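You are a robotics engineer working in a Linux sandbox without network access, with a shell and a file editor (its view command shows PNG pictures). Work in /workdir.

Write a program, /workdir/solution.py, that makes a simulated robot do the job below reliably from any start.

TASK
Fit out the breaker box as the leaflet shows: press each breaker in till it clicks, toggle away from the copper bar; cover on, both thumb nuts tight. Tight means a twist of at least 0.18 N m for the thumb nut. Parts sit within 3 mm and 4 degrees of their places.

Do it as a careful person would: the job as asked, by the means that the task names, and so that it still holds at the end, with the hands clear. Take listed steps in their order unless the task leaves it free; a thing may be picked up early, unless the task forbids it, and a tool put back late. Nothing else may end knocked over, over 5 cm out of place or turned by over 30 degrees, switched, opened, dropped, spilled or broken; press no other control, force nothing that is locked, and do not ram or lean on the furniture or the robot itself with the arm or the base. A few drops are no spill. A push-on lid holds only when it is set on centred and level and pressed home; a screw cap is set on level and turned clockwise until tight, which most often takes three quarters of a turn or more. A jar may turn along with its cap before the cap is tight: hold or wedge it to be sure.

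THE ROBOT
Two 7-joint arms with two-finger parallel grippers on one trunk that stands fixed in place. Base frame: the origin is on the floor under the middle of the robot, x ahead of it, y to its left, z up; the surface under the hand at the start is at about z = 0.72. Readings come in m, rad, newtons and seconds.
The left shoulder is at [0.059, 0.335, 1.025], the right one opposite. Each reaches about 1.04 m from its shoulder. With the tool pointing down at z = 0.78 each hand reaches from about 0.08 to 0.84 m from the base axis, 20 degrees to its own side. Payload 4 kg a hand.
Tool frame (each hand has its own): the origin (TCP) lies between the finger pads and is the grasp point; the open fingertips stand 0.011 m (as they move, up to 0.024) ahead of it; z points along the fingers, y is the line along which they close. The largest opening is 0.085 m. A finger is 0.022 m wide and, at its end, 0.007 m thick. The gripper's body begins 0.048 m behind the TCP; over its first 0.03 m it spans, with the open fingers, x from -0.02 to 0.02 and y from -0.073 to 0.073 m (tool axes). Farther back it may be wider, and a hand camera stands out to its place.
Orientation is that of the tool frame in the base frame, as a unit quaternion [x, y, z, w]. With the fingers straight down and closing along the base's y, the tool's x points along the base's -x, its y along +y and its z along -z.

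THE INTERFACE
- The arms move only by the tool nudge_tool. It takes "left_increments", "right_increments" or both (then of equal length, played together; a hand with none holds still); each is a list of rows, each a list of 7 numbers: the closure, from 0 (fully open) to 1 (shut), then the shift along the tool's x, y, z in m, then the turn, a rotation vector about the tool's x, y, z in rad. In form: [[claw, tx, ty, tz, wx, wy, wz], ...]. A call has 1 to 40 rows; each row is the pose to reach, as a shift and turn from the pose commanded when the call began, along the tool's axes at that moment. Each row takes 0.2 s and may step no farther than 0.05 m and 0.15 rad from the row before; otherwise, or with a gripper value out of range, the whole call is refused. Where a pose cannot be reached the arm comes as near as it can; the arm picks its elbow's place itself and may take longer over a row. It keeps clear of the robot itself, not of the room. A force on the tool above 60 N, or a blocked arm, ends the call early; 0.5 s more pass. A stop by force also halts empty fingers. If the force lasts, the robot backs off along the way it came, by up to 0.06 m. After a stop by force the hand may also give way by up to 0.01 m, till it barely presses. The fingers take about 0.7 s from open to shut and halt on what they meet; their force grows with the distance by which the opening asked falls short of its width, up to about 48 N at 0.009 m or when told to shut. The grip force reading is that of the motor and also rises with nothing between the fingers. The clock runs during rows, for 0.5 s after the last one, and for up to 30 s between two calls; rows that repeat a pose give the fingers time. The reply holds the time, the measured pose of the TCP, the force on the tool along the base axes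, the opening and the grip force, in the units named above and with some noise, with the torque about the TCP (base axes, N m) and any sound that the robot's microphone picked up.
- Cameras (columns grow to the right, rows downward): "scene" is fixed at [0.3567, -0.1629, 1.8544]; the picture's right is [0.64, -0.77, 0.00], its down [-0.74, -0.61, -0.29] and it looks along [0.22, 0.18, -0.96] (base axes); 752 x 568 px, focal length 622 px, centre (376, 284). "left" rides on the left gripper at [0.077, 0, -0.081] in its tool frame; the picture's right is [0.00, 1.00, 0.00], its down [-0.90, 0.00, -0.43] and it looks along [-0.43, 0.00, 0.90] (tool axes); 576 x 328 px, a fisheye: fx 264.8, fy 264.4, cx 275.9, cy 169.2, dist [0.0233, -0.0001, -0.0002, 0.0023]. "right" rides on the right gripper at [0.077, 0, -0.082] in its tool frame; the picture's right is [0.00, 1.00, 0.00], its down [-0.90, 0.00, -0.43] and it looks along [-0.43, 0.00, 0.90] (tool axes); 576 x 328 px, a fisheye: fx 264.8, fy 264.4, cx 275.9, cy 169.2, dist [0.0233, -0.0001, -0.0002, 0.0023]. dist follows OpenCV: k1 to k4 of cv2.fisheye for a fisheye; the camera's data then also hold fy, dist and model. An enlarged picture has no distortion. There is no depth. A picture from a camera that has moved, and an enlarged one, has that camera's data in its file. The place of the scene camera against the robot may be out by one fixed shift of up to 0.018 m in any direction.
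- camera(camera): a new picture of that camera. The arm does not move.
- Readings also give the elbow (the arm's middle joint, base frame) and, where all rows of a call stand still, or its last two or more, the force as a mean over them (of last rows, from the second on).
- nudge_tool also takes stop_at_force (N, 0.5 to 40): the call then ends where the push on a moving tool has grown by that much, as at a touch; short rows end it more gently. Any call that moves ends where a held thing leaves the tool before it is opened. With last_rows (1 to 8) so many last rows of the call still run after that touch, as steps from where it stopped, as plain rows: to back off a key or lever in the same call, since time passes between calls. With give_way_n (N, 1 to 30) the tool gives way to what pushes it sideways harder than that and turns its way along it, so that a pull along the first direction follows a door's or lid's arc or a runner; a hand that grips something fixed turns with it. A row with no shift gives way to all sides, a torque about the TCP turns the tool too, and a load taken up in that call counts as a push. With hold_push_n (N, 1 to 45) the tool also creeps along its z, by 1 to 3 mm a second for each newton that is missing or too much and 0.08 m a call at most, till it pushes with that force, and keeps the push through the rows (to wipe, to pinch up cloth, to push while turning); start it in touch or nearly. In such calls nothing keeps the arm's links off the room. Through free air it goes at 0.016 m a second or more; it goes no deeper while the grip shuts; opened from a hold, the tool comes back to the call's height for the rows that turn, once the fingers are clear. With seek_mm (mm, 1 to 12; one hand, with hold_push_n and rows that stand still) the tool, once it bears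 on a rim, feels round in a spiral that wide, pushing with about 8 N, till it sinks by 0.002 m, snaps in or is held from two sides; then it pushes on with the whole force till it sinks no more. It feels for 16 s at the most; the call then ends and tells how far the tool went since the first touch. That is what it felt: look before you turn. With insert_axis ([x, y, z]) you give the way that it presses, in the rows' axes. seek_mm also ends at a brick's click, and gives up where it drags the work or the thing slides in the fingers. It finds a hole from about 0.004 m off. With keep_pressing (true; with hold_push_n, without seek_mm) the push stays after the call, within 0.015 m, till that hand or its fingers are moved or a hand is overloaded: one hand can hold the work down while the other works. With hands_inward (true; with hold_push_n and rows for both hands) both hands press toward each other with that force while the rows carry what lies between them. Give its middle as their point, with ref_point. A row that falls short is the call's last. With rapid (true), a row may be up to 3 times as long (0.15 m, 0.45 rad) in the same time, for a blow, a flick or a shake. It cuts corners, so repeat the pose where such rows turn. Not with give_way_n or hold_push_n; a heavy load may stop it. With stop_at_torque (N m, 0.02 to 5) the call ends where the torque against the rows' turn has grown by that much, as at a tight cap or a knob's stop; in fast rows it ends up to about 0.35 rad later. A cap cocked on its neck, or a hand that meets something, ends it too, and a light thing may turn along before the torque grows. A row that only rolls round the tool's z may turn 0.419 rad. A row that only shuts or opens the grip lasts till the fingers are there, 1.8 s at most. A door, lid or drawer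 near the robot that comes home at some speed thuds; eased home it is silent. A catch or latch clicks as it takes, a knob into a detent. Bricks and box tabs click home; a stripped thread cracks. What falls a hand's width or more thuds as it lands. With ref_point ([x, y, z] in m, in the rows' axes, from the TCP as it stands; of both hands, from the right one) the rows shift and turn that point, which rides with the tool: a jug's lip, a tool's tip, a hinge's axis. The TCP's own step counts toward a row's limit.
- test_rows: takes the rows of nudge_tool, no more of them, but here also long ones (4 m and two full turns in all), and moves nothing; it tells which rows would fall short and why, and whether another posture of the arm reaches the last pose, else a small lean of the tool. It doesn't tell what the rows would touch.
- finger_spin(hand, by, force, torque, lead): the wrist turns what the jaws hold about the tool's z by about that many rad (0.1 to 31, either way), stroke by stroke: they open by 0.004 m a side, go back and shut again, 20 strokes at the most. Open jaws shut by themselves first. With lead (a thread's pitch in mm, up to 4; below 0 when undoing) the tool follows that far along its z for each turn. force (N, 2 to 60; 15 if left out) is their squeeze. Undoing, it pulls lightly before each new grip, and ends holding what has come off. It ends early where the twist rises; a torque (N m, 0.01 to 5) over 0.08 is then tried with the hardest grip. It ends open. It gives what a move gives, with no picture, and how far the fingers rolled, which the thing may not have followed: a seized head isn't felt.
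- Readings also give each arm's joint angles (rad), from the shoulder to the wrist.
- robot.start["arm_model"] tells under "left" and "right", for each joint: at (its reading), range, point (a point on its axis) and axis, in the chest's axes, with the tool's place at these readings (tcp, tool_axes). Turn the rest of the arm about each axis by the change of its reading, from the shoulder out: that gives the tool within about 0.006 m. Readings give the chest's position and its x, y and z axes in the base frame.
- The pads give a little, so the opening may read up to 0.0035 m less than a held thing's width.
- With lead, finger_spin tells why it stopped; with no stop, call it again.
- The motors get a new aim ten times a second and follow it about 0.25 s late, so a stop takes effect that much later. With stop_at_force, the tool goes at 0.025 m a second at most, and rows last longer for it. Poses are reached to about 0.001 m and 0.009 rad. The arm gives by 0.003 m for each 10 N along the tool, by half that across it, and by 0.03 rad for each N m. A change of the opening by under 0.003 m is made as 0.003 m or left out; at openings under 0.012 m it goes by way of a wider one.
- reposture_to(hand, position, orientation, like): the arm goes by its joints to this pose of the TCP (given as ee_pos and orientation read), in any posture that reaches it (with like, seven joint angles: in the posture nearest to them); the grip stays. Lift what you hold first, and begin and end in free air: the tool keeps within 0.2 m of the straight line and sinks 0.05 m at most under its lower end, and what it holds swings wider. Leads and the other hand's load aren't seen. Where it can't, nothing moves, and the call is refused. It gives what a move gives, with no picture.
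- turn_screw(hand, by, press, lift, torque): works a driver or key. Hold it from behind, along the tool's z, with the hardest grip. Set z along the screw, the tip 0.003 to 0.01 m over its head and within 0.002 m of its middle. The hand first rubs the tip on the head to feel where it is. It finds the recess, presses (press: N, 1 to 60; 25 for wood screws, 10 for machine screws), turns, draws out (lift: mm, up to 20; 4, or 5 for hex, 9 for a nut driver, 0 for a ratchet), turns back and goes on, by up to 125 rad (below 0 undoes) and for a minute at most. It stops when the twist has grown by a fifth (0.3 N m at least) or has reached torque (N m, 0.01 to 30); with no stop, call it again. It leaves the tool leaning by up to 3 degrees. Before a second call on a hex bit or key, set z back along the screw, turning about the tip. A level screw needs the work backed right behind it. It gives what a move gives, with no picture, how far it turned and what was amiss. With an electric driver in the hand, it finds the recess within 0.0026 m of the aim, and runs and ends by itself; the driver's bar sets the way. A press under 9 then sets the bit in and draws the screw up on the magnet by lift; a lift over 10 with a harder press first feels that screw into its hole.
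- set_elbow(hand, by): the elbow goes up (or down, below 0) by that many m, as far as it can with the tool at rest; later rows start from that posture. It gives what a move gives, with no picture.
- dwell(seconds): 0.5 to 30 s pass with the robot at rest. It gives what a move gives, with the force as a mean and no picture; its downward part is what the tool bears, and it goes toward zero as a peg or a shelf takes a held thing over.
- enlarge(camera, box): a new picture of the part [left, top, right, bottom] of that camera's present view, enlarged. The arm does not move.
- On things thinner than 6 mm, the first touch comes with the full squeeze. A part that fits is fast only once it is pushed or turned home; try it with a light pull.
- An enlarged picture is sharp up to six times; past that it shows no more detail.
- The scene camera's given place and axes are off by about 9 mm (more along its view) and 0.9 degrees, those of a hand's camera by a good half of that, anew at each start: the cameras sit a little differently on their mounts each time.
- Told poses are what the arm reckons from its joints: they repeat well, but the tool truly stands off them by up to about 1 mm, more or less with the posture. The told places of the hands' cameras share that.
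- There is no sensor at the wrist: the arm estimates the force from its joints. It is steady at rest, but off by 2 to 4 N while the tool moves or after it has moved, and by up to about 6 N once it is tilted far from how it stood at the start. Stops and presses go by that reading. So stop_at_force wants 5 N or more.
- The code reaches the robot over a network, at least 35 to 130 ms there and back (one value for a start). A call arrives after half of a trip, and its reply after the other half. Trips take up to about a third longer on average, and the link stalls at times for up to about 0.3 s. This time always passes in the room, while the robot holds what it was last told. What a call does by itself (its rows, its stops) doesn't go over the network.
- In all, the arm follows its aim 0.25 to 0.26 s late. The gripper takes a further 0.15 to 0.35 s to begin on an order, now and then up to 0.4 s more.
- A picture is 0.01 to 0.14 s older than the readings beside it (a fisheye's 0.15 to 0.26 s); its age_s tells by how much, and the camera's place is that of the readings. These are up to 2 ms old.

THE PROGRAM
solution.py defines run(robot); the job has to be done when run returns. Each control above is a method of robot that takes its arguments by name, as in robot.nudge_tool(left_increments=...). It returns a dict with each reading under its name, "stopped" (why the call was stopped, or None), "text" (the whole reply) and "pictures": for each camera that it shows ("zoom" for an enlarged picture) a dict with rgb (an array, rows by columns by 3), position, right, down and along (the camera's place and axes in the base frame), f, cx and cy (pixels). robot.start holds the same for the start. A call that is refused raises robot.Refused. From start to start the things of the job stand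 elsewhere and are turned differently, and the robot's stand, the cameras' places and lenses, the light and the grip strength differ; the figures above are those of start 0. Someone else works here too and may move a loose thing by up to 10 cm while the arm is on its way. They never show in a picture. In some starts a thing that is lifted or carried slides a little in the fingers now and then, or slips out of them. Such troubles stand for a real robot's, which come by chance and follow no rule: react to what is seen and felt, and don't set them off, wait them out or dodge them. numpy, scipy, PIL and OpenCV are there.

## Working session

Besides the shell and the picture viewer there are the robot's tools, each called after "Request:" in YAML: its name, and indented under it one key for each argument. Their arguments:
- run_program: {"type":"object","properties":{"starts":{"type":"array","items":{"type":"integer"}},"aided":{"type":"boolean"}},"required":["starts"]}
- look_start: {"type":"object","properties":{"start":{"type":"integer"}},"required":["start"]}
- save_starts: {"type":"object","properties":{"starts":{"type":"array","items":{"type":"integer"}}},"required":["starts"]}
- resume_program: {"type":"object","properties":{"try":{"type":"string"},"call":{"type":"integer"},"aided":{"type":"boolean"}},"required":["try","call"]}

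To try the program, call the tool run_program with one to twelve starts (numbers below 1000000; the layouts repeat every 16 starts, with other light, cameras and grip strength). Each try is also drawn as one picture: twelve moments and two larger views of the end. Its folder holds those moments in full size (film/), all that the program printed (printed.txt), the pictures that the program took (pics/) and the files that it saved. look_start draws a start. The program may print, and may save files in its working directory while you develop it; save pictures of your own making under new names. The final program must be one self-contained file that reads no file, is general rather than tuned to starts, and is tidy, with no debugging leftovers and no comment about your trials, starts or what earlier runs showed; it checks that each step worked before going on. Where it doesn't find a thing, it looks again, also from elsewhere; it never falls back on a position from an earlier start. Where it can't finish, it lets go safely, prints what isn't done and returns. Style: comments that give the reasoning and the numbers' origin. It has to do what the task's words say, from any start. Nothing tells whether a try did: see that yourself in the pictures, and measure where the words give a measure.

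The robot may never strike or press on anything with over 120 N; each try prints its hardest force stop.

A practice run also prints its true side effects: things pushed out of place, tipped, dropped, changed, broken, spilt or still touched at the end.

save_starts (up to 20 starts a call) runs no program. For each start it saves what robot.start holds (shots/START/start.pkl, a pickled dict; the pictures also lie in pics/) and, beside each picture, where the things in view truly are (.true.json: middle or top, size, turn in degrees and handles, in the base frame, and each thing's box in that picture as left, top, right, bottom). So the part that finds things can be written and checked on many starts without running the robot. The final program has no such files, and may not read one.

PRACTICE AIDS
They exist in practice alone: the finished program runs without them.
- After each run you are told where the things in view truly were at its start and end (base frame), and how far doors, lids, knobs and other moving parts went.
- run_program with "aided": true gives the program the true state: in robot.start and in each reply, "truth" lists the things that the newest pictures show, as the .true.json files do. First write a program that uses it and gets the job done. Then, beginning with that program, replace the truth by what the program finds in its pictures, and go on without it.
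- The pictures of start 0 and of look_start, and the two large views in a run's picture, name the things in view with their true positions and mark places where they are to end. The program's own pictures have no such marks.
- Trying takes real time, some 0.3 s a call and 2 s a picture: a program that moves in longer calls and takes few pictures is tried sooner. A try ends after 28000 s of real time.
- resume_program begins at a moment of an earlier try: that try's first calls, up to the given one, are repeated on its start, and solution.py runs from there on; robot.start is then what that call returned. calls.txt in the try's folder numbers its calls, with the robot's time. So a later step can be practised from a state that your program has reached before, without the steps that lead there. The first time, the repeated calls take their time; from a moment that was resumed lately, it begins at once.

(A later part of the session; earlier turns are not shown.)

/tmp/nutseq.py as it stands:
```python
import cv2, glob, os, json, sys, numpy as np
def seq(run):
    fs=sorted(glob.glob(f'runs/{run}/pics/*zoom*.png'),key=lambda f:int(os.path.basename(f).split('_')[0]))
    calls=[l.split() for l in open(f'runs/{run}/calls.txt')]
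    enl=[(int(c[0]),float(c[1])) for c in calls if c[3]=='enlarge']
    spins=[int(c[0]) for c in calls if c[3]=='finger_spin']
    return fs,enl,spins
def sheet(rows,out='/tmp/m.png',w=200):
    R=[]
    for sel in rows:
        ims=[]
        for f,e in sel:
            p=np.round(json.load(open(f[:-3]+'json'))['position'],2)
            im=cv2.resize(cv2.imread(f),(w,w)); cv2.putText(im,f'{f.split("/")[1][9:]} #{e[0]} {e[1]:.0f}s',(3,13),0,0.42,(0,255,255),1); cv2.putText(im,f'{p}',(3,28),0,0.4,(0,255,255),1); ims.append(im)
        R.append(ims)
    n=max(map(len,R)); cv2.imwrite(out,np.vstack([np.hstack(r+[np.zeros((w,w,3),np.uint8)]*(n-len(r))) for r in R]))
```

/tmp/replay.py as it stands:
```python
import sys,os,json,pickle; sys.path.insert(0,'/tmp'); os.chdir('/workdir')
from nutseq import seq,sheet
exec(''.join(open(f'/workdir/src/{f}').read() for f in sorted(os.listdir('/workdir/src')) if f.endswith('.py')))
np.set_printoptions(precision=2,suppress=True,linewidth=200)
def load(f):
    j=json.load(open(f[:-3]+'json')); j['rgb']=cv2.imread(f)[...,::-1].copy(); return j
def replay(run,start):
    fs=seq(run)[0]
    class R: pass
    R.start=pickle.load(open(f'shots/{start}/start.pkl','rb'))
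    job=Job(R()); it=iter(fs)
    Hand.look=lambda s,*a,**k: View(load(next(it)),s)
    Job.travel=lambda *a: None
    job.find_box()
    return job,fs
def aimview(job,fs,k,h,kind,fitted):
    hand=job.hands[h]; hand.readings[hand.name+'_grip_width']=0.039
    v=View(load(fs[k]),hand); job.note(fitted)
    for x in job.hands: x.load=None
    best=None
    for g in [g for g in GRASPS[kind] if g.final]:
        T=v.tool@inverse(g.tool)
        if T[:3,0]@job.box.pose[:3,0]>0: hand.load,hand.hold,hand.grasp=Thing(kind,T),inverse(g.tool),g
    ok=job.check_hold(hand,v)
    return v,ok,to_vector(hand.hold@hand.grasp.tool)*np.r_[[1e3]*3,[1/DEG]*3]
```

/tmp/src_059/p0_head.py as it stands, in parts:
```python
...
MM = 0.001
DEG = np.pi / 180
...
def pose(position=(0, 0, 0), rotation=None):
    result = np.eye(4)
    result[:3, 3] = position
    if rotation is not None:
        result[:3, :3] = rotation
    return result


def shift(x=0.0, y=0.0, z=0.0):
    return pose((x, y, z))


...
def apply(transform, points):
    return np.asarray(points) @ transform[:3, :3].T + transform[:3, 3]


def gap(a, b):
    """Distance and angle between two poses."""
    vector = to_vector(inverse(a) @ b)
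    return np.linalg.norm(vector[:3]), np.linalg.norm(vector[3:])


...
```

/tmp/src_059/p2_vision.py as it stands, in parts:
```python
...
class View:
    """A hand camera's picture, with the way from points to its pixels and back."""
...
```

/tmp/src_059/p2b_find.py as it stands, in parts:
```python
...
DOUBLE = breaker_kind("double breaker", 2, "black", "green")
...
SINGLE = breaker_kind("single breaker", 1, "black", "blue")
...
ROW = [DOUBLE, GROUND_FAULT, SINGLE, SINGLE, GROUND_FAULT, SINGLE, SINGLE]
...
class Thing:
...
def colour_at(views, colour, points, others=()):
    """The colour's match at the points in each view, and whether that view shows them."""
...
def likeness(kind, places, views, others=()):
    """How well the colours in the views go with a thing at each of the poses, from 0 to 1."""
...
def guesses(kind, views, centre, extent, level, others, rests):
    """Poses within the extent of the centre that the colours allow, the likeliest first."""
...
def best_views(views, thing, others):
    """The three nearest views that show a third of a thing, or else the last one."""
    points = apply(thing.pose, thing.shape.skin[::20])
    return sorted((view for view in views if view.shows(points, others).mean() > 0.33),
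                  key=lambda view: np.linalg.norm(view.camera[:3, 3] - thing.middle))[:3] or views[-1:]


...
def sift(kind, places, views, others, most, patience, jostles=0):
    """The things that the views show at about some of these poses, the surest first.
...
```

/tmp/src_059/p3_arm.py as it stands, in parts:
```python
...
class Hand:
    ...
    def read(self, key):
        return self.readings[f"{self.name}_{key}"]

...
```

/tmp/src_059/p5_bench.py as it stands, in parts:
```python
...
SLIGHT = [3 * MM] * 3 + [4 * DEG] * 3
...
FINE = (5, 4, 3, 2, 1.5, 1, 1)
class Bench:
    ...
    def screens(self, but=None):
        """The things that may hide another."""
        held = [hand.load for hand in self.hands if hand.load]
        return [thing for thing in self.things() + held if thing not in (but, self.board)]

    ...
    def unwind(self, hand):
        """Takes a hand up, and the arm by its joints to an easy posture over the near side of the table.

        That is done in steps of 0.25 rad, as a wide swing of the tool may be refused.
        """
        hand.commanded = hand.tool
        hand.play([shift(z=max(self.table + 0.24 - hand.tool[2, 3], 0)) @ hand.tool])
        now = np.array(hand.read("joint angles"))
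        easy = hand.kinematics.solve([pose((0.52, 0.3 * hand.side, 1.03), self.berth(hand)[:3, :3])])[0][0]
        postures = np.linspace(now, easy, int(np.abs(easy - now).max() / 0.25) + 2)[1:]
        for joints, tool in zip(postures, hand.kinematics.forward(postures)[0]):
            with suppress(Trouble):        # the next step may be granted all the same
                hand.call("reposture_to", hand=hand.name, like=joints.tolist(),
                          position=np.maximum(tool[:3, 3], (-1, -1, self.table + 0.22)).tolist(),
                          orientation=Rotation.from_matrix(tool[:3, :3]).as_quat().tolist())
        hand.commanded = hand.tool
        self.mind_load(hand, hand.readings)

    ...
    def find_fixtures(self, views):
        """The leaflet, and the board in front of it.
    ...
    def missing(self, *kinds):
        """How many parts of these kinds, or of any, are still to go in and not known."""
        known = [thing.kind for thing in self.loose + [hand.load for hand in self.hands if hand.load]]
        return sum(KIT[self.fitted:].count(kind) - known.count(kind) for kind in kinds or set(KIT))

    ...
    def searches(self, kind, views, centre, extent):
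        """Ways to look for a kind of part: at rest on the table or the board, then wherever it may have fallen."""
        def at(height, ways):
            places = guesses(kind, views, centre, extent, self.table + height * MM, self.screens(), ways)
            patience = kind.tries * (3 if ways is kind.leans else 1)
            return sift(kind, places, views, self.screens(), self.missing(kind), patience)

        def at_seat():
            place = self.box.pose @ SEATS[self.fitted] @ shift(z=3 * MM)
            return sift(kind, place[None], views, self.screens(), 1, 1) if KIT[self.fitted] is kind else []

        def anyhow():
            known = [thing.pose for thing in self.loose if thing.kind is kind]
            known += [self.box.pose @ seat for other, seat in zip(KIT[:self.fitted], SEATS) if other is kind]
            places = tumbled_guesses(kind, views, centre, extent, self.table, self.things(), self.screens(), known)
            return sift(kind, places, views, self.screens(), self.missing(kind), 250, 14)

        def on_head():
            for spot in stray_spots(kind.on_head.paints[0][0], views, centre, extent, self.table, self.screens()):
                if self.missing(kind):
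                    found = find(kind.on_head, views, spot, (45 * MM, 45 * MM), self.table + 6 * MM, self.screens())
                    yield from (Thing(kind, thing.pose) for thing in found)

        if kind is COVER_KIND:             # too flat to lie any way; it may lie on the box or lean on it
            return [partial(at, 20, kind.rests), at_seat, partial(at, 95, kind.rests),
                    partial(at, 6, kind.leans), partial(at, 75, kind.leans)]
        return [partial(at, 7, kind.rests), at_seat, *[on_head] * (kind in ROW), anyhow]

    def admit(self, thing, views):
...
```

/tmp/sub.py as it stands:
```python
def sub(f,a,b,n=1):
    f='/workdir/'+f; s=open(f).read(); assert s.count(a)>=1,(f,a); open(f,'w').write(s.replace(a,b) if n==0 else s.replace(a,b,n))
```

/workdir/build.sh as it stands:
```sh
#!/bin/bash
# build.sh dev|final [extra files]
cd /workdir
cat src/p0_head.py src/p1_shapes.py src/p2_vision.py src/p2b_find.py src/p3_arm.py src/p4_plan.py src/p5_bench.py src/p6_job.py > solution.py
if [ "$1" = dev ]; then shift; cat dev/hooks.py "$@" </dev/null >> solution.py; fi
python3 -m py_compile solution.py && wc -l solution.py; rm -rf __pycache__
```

View /tmp/m.png

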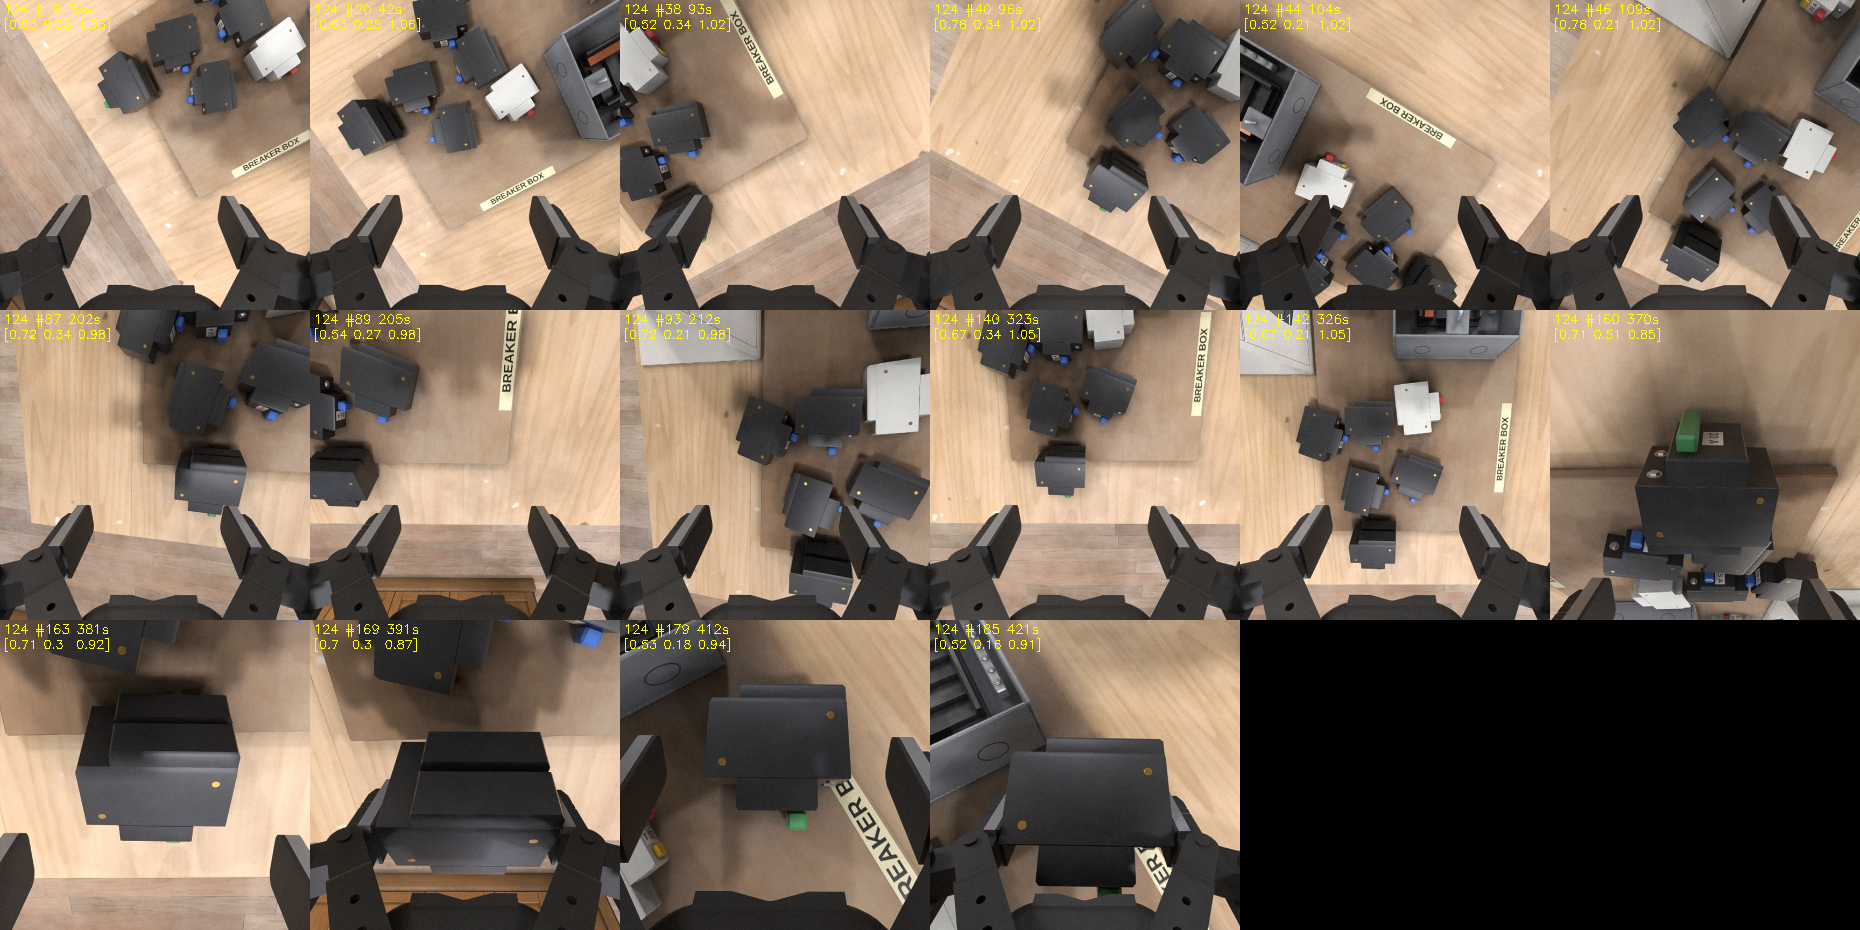

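```bash
cd /workdir; cat > /tmp/b.py <<'E'
exec(open('/tmp/replay.py').read())
job,fs=replay('058_start124',124)
def vs(ks,left): return [View(load(fs[k]),job.hands[0 if k in left else 1]) for k in ks]
V=vs(range(8,16),range(8,11)); job.find_fixtures(V)
_m=merit; M=[]
def merit(*a,**k):
    r=_m(*a,**k); M.append(r); return r
for name,V in (('first',V),('second',vs(range(16,25),range(16,25))),('third',vs(range(40,49),range(40,49))),('fourth',vs(range(64,67),range(64,67)))):
    c,e=np.array([0.7,0.39]),np.array([.12,.12])
    G=guesses(DOUBLE,V,c,e,job.table+7*MM,job.screens(),DOUBLE.rests); M.clear()
    R=sift(DOUBLE,G,V,job.screens(),1,12)
    print(name,len(G),[(t.middle*1e3).round() for t in R],sorted([round(float(m[0]),2) for m in M])[-3:])
    if R: T=R[0].pose
for name,V in (('first',vs(range(8,11),range(8,11))),('second',vs(range(16,25),range(16,25))),('third',vs(range(40,49),range(40,49))),('fourth',vs(range(64,67),range(64,67)))):
    print(name,likeness(DOUBLE,T[None],V),[colour_at(V,'green',apply(T,DOUBLE.paints[0][1]))[k].sum(axis=1) for k in (0,1)],_m(DOUBLE,T,best_views(V,Thing(DOUBLE,T),()),SLIGHT,FINE,())[0])
print(T)
E
python3 /tmp/b.py
```

```text
first 61 [] [0.37, 0.39, 0.41]
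second 45 [] [0.37, 0.4, 0.44]
third 39 [] [0.33, 0.48, 0.5]
fourth 43 [array([710., 390., 752.])] [0.59, 0.65, 0.66]
first [0.71] [array([1.3, 0. , 0. ], dtype=float32), array([4., 4., 0.], dtype=float32)] 0.852279562585724
second [0.71] [array([0., 0., 0., 0., 0., 0., 0., 0., 0.], dtype=float32), array([0., 0., 4., 0., 0., 0., 0., 0., 0.], dtype=float32)] 0.5299008034603189
third [0.74] [array([0., 0., 0., 0., 0., 0., 0., 0., 0.], dtype=float32), array([4., 4., 0., 0., 0., 0., 0., 0., 0.], dtype=float32)] 0.43231477428805176
fourth [0.75] [array([0.08, 0.  , 0.  ], dtype=float32), array([4., 2., 0.], dtype=float32)] 0.6479098470526968
[[-0.01  1.    0.03  0.71]
 [ 0.05 -0.03  1.    0.35]
 [ 1.    0.01 -0.05  0.75]
 [ 0.    0.    0.    1.  ]]
```

```bash
cd /workdir; cat > /tmp/b.py <<'E'
exec(open('/tmp/replay.py').read())
import time
job,fs=replay('058_start124',124)
def vs(ks,left): return [View(load(fs[k]),job.hands[0 if k in left else 1]) for k in ks]
V=vs(range(8,16),range(8,11)); job.find_fixtures(V)
job.loose=[]
for t in job.searches(SINGLE,V,np.array([0.65,0.25]),np.array([.3,.3]))[0](): job.loose.append(t)
print(len(job.loose))
_m=merit; M=[]
def merit(*a,**k):
    r=_m(*a,**k); M.append(r); return r
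T=None
for name,V in (('first',V),('second',vs(range(16,25),range(16,25))),('third',vs(range(40,49),range(40,49))),('fourth',vs(range(64,67),range(64,67)))):
    c,e=np.array([0.7,0.39]),np.array([.12,.12])
    G=guesses(DOUBLE,V,c,e,job.table+7*MM,job.screens(),DOUBLE.rests)
    for j in (0,6,14):
        M.clear(); t0=time.time()
        R=sift(DOUBLE,G,V,job.screens(),1,12,j)
        print(name,j,len(G),[((t.middle*1e3).round(),t.pose[2,:3]) for t in R],sorted([round(float(m[0]),2) for m in M])[-1:],round(time.time()-t0,1))
        if R and T is None and j: T=R[0].pose
    if T is not None:
        e_=np.array([[gap(T@shift(*DOUBLE.shape.middle),g@shift(*DOUBLE.shape.middle))[0]*1e3,gap(T,g)[1]/DEG] for g in G]); o=np.argsort(e_.sum(1))[:3]; print('   nearest',o,e_[o].round().tolist())
E
python3 /tmp/b.py
```

```text
4
first 0 61 [] [0.41] 0.3
first 6 61 [(array([710., 387., 754.]), array([ 0.95,  0.02, -0.3 ]))] [0.92] 1.3
first 14 61 [(array([710., 387., 754.]), array([ 0.95,  0.02, -0.3 ]))] [0.92] 3.6
   nearest [ 3 32 13] [[2.0, 18.0], [4.0, 18.0], [5.0, 18.0]]
second 0 45 [] [0.44] 0.2
second 6 45 [] [0.45] 1.2
second 14 45 [(array([710., 387., 752.]), array([ 0.94,  0.02, -0.34]))] [0.85] 3.0
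   nearest [4 3 6] [[2.0, 18.0], [5.0, 18.0], [3.0, 22.0]]
third 0 39 [] [0.5] 0.4
third 6 39 [(array([710., 387., 753.]), array([ 0.94,  0.03, -0.34]))] [0.71] 1.7
third 14 39 [(array([710., 387., 753.]), array([ 0.94,  0.03, -0.34]))] [0.7] 4.8
   nearest [0 3 8] [[2.0, 18.0], [5.0, 18.0], [6.0, 22.0]]
fourth 0 43 [(array([710., 390., 752.]), array([ 1.  ,  0.01, -0.05]))] [0.66] 0.3
fourth 6 43 [(array([710., 387., 752.]), array([ 0.94,  0.01, -0.34]))] [0.92] 1.3
fourth 14 43 [(array([710., 388., 751.]), array([ 0.95,  0.01, -0.3 ]))] [0.9] 3.6
   nearest [0 8 2] [[2.0, 18.0], [4.0, 18.0], [5.0, 18.0]]
```

```bash
cd /workdir; python3 - <<'E'
import sys; sys.path.insert(0,'/tmp')
from sub import sub
sub('src/p5_bench.py','''        def at(height, ways):''','''        def at(height, ways, jostles=0):''')
sub('src/p5_bench.py','''self.missing(kind), patience)''','''self.missing(kind), patience, jostles)''')
sub('src/p5_bench.py','''        return [partial(at, 7, kind.rests), at_seat, *[on_head] * (kind in ROW), anyhow]
''','''        # The last is for one that leans off the board with its mark turned away.
        return [partial(at, 7, kind.rests), at_seat, *[on_head] * (kind in ROW), anyhow, partial(at, 7, kind.rests, 14)]
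''')
E
awk 'length>120' src/*.py; grep -l "fingers met" runs/*/log.txt | tail -8; python3 - <<'E'
import sys; sys.path.insert(0,'/tmp')
from nutseq import *
rows=[]
for run in ('058_start133','058_start137'):
    fs,enl,sp=seq(run)
    J=[json.load(open(f[:-3]+'json')) for f in fs]
    P=[np.array(j['position']) for j in J]
    print(run,' | '.join(f"{k}:#{e[0]} {np.round(p*100).astype(int).tolist()}".replace(', ',',') for k,(p,e) in enumerate(zip(P,enl)) if k>15 and p[2]>1.02 and e[1]<1000))
    k=next(k for k in range(17,len(P)) if P[k][2]>1.02 and P[k-1][2]<0.99)
    rows.append(list(zip(fs,enl))[k-1:k+4])
sheet(rows,w=370)
E
```

```text
runs/011_start17/log.txt
runs/011_start29/log.txt
runs/021_start17/log.txt
runs/022_start41/log.txt
runs/022_start42/log.txt
runs/028_start39/log.txt
runs/034_start49/log.txt
runs/039_start53/log.txt
058_start133 52:#234 [46,17,104] | 74:#341 [60,-2,106]
058_start137 41:#170 [61,45,104] | 80:#362 [60,13,105]
```

View /tmp/m.png

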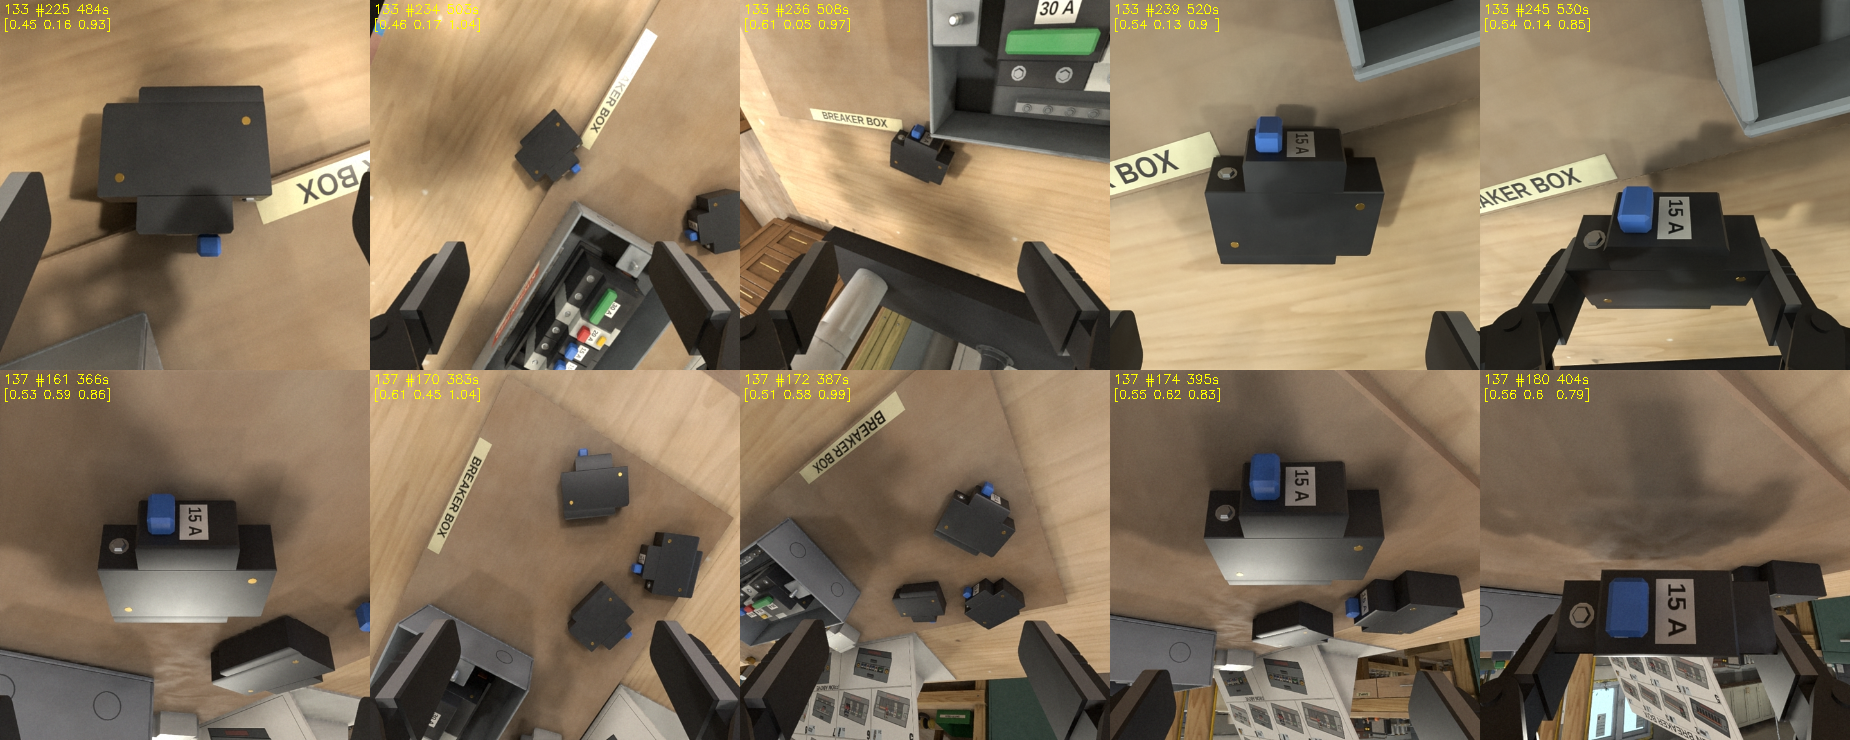

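```bash
cd /workdir; for r in 039_start53 034_start49; do grep -B14 -A7 "fingers met" runs/$r/log.txt | cut -c1-210 | sed 's/  */ /g' | head -24; echo; done
```

```text
 531.8 lower -> -0.0 in box [38. -0.2 22.8 -0. 0. -0. ]
 533.1 #253 nudge_ r {'stop_at_force': 6} p [595.6 -57.1 821.1] F [-0.5 -1. 3.8] w 40.1 
 533.1 lower -> 2.6 in box [37.7 0.2 14.4 0.1 0.1 -0. ]
 535.3 #254 nudge_ r {'hold_push_n': 14} p [595.5 -57. 821. ] F [-2.3 -1.8 12.4] w 40.1 
 537.5 #255 nudge_ r {'hold_push_n': 22} p [595.7 -56.9 820.9] F [-4.9 -3.5 20.3] w 40.1 
 539.8 #256 nudge_ r {'hold_push_n': 30} p [595.3 -57.2 820. ] F [-9.2 -6. 28.5] w 40.1 {'heard': 'snap'} 
 542.5 #257 nudge_ r {'hold_push_n': 2} p [595.3 -57.2 820. ] F [ 0.1 -0.4 0.8] w 40.1 
 546.1 SNAP 259 the single breaker in place 6
 546.1 FIT_BREAKER 60.3
 546.1 PICK right single breaker [462.3 167. 740. ] tilt 78 width 74 final False fwd [-0.7 -0. -0.7] tooltilt 33
 552.5 #261 pic 59 r come_over grip
 552.5 confirm single breaker True 0.95 1 [0.95] [1.3 0.6 0.3 0.7 1.2 0.2]
 556.1 #263 nudge_ r {'stop_at_force': 8} p [470.3 160.9 770.8] F [1.2 0.2 0.9] w 85.2 
 558.0 #264 nudge_ r {'stop_at_force': 8} p [461.5 167.5 754.2] F [ 2.6 -3.5 5.6] w 85.2 
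 558.8 TROUBLE in grip ('the fingers met something on their way to the single breaker',) [462. 166.7 742.1]
 558.8 FREE_HANDS 62.8
 565.5 #266 nudge_ r {'stop_at_force': 20} p [469.5 161.4 919.5] F [ 0.9 -0.1 -2.5] w 85.2 
 565.5 TAKE_STOCK 62.8
 568.5 #268 pic 60 r look_at look_round
 572.2 #270 pic 61 r look_at look_round
 572.2 box True 0.78 0.78 5 [ 0.3 0.4 -0. -0.1]
 572.2 confirm single breaker True 0.85 1 [0.85] [-1. 0.2 -1.2 0. -0.5 -0.6]

 140.0 SET_ASIDE 31.8
 146.6 #64 pic 21 r check_hold g
 146.6 hold True 0.78 0.78 1 [-3.6 -0. 1.5 -0.2 4. 0.3]
 147.8 #66 pic 22 r check_hold g
 147.8 hold True 0.75 0.75 1 [-3.7 -0.1 1.7 -0.3 4. 0.4]
 149.9 #67 nudge_ r {'stop_at_force': 6} p [391.1 -26.5 798.9] F [ 0.3 -0.7 1.4] w 40.0 row 2 (right hand): TOUCH
 149.9 lower -> 2.3 in box [ 99. -210.3 -11.2 0.1 0.4 45.4]
 153.2 PICK left double breaker [384.3 -19.9 756.6] tilt 0 width 40 final True fwd [ 0. 0. -1.] tooltilt 0
 165.2 #73 pic 23 l come_over grip
 165.2 confirm double breaker True 0.82 2 [0.82, 0.81] [ 2.7 -1.2 0.9 0. -0. 0.4]
 168.6 #75 nudge_ l {'stop_at_force': 8} p [385.6 -22.1 820.7] F [-0.8 0.3 0.4] w 54.4 
 170.4 #76 nudge_ l {'stop_at_force': 8} p [385.1 -23.1 800. ] F [0.3 0.6 1.2] w 54.4 row 2 (left hand): TOUCH
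 171.7 #77 nudge_ l {'stop_at_force': 8} p [385. -23.5 799.8] F [ 0. -0.7 2. ] w 54.4 row 2 (left hand): TOUCH
 172.6 #78 nudge_ l {'stop_at_force': 8} p [385.7 -23.3 799.6] F [-2. 0.8 8.9] w 54.7 
 173.3 TROUBLE in pick ('the fingers met something on their way to the double breaker',) [385.3 -22.6 757.5]
 173.3 FREE_HANDS 34.7
 178.1 #80 nudge_ l {'stop_at_force': 20} p [385.8 -22.2 919.5] F [ 0.3 1.1 -2.7] w 54.4 
 178.1 TAKE_STOCK 34.7
 181.0 #82 pic 24 l look_at look_round
 184.6 #84 pic 25 l look_at look_round
 184.6 box True 0.94 0.94 5 [ 0.6 0.9 -0. -0.1]
 184.6 confirm double breaker True 0.0 55 [0.89, 0.9] [-13.8 55.6 -0.5 -0. -0. 2.2]
```

```bash
cd /workdir && ./build.sh final && awk 'length>120' solution.py | head && wc -l solution.py && python3 -c "import ast;ast.parse(open('solution.py').read())" && diff /tmp/final_057.py solution.py
```

```text
2259 solution.py
2259 solution.py
1544c1544
<         def at(height, ways):
---
>         def at(height, ways, jostles=0):
1547c1547
<             return sift(kind, places, views, self.screens(), self.missing(kind), patience)
---
>             return sift(kind, places, views, self.screens(), self.missing(kind), patience, jostles)
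1568c1568,1569
<         return [partial(at, 7, kind.rests), at_seat, *[on_head] * (kind in ROW), anyhow]
---
>         # The last is for one that leans off the board with its mark turned away.
>         return [partial(at, 7, kind.rests), at_seat, *[on_head] * (kind in ROW), anyhow, partial(at, 7, kind.rests, 14)]
1585a1587,1596
>     def handicap(self, kind, place):
>         """What a pose loses by reaching into the table or the board, beyond the 2.5 mm that a fit may be off.
> 
>         Such a pose may well fit better than the true one, as it can hide a nut's faint hub.
>         """
>         skin = apply(place, kind.shape.skin)
>         inside = BOARD.bounds[1, :2] - np.abs(apply(inverse(self.board.pose), skin)[:, :2])
>         ground = self.table + 12 * MM * (inside.min(axis=1) > 10 * MM)
>         return 0.25 * ramp(np.max(ground - skin[:, 2]), 2.5 * MM, 7.5 * MM)
> 
1602c1613,1614
<                 if rival_value > value + 0.04:
---
>                 lead = rival_value - self.handicap(kind, rival) - (value - self.handicap(kind, place))
>                 if rival_value > SURE and lead > 0.04:
```

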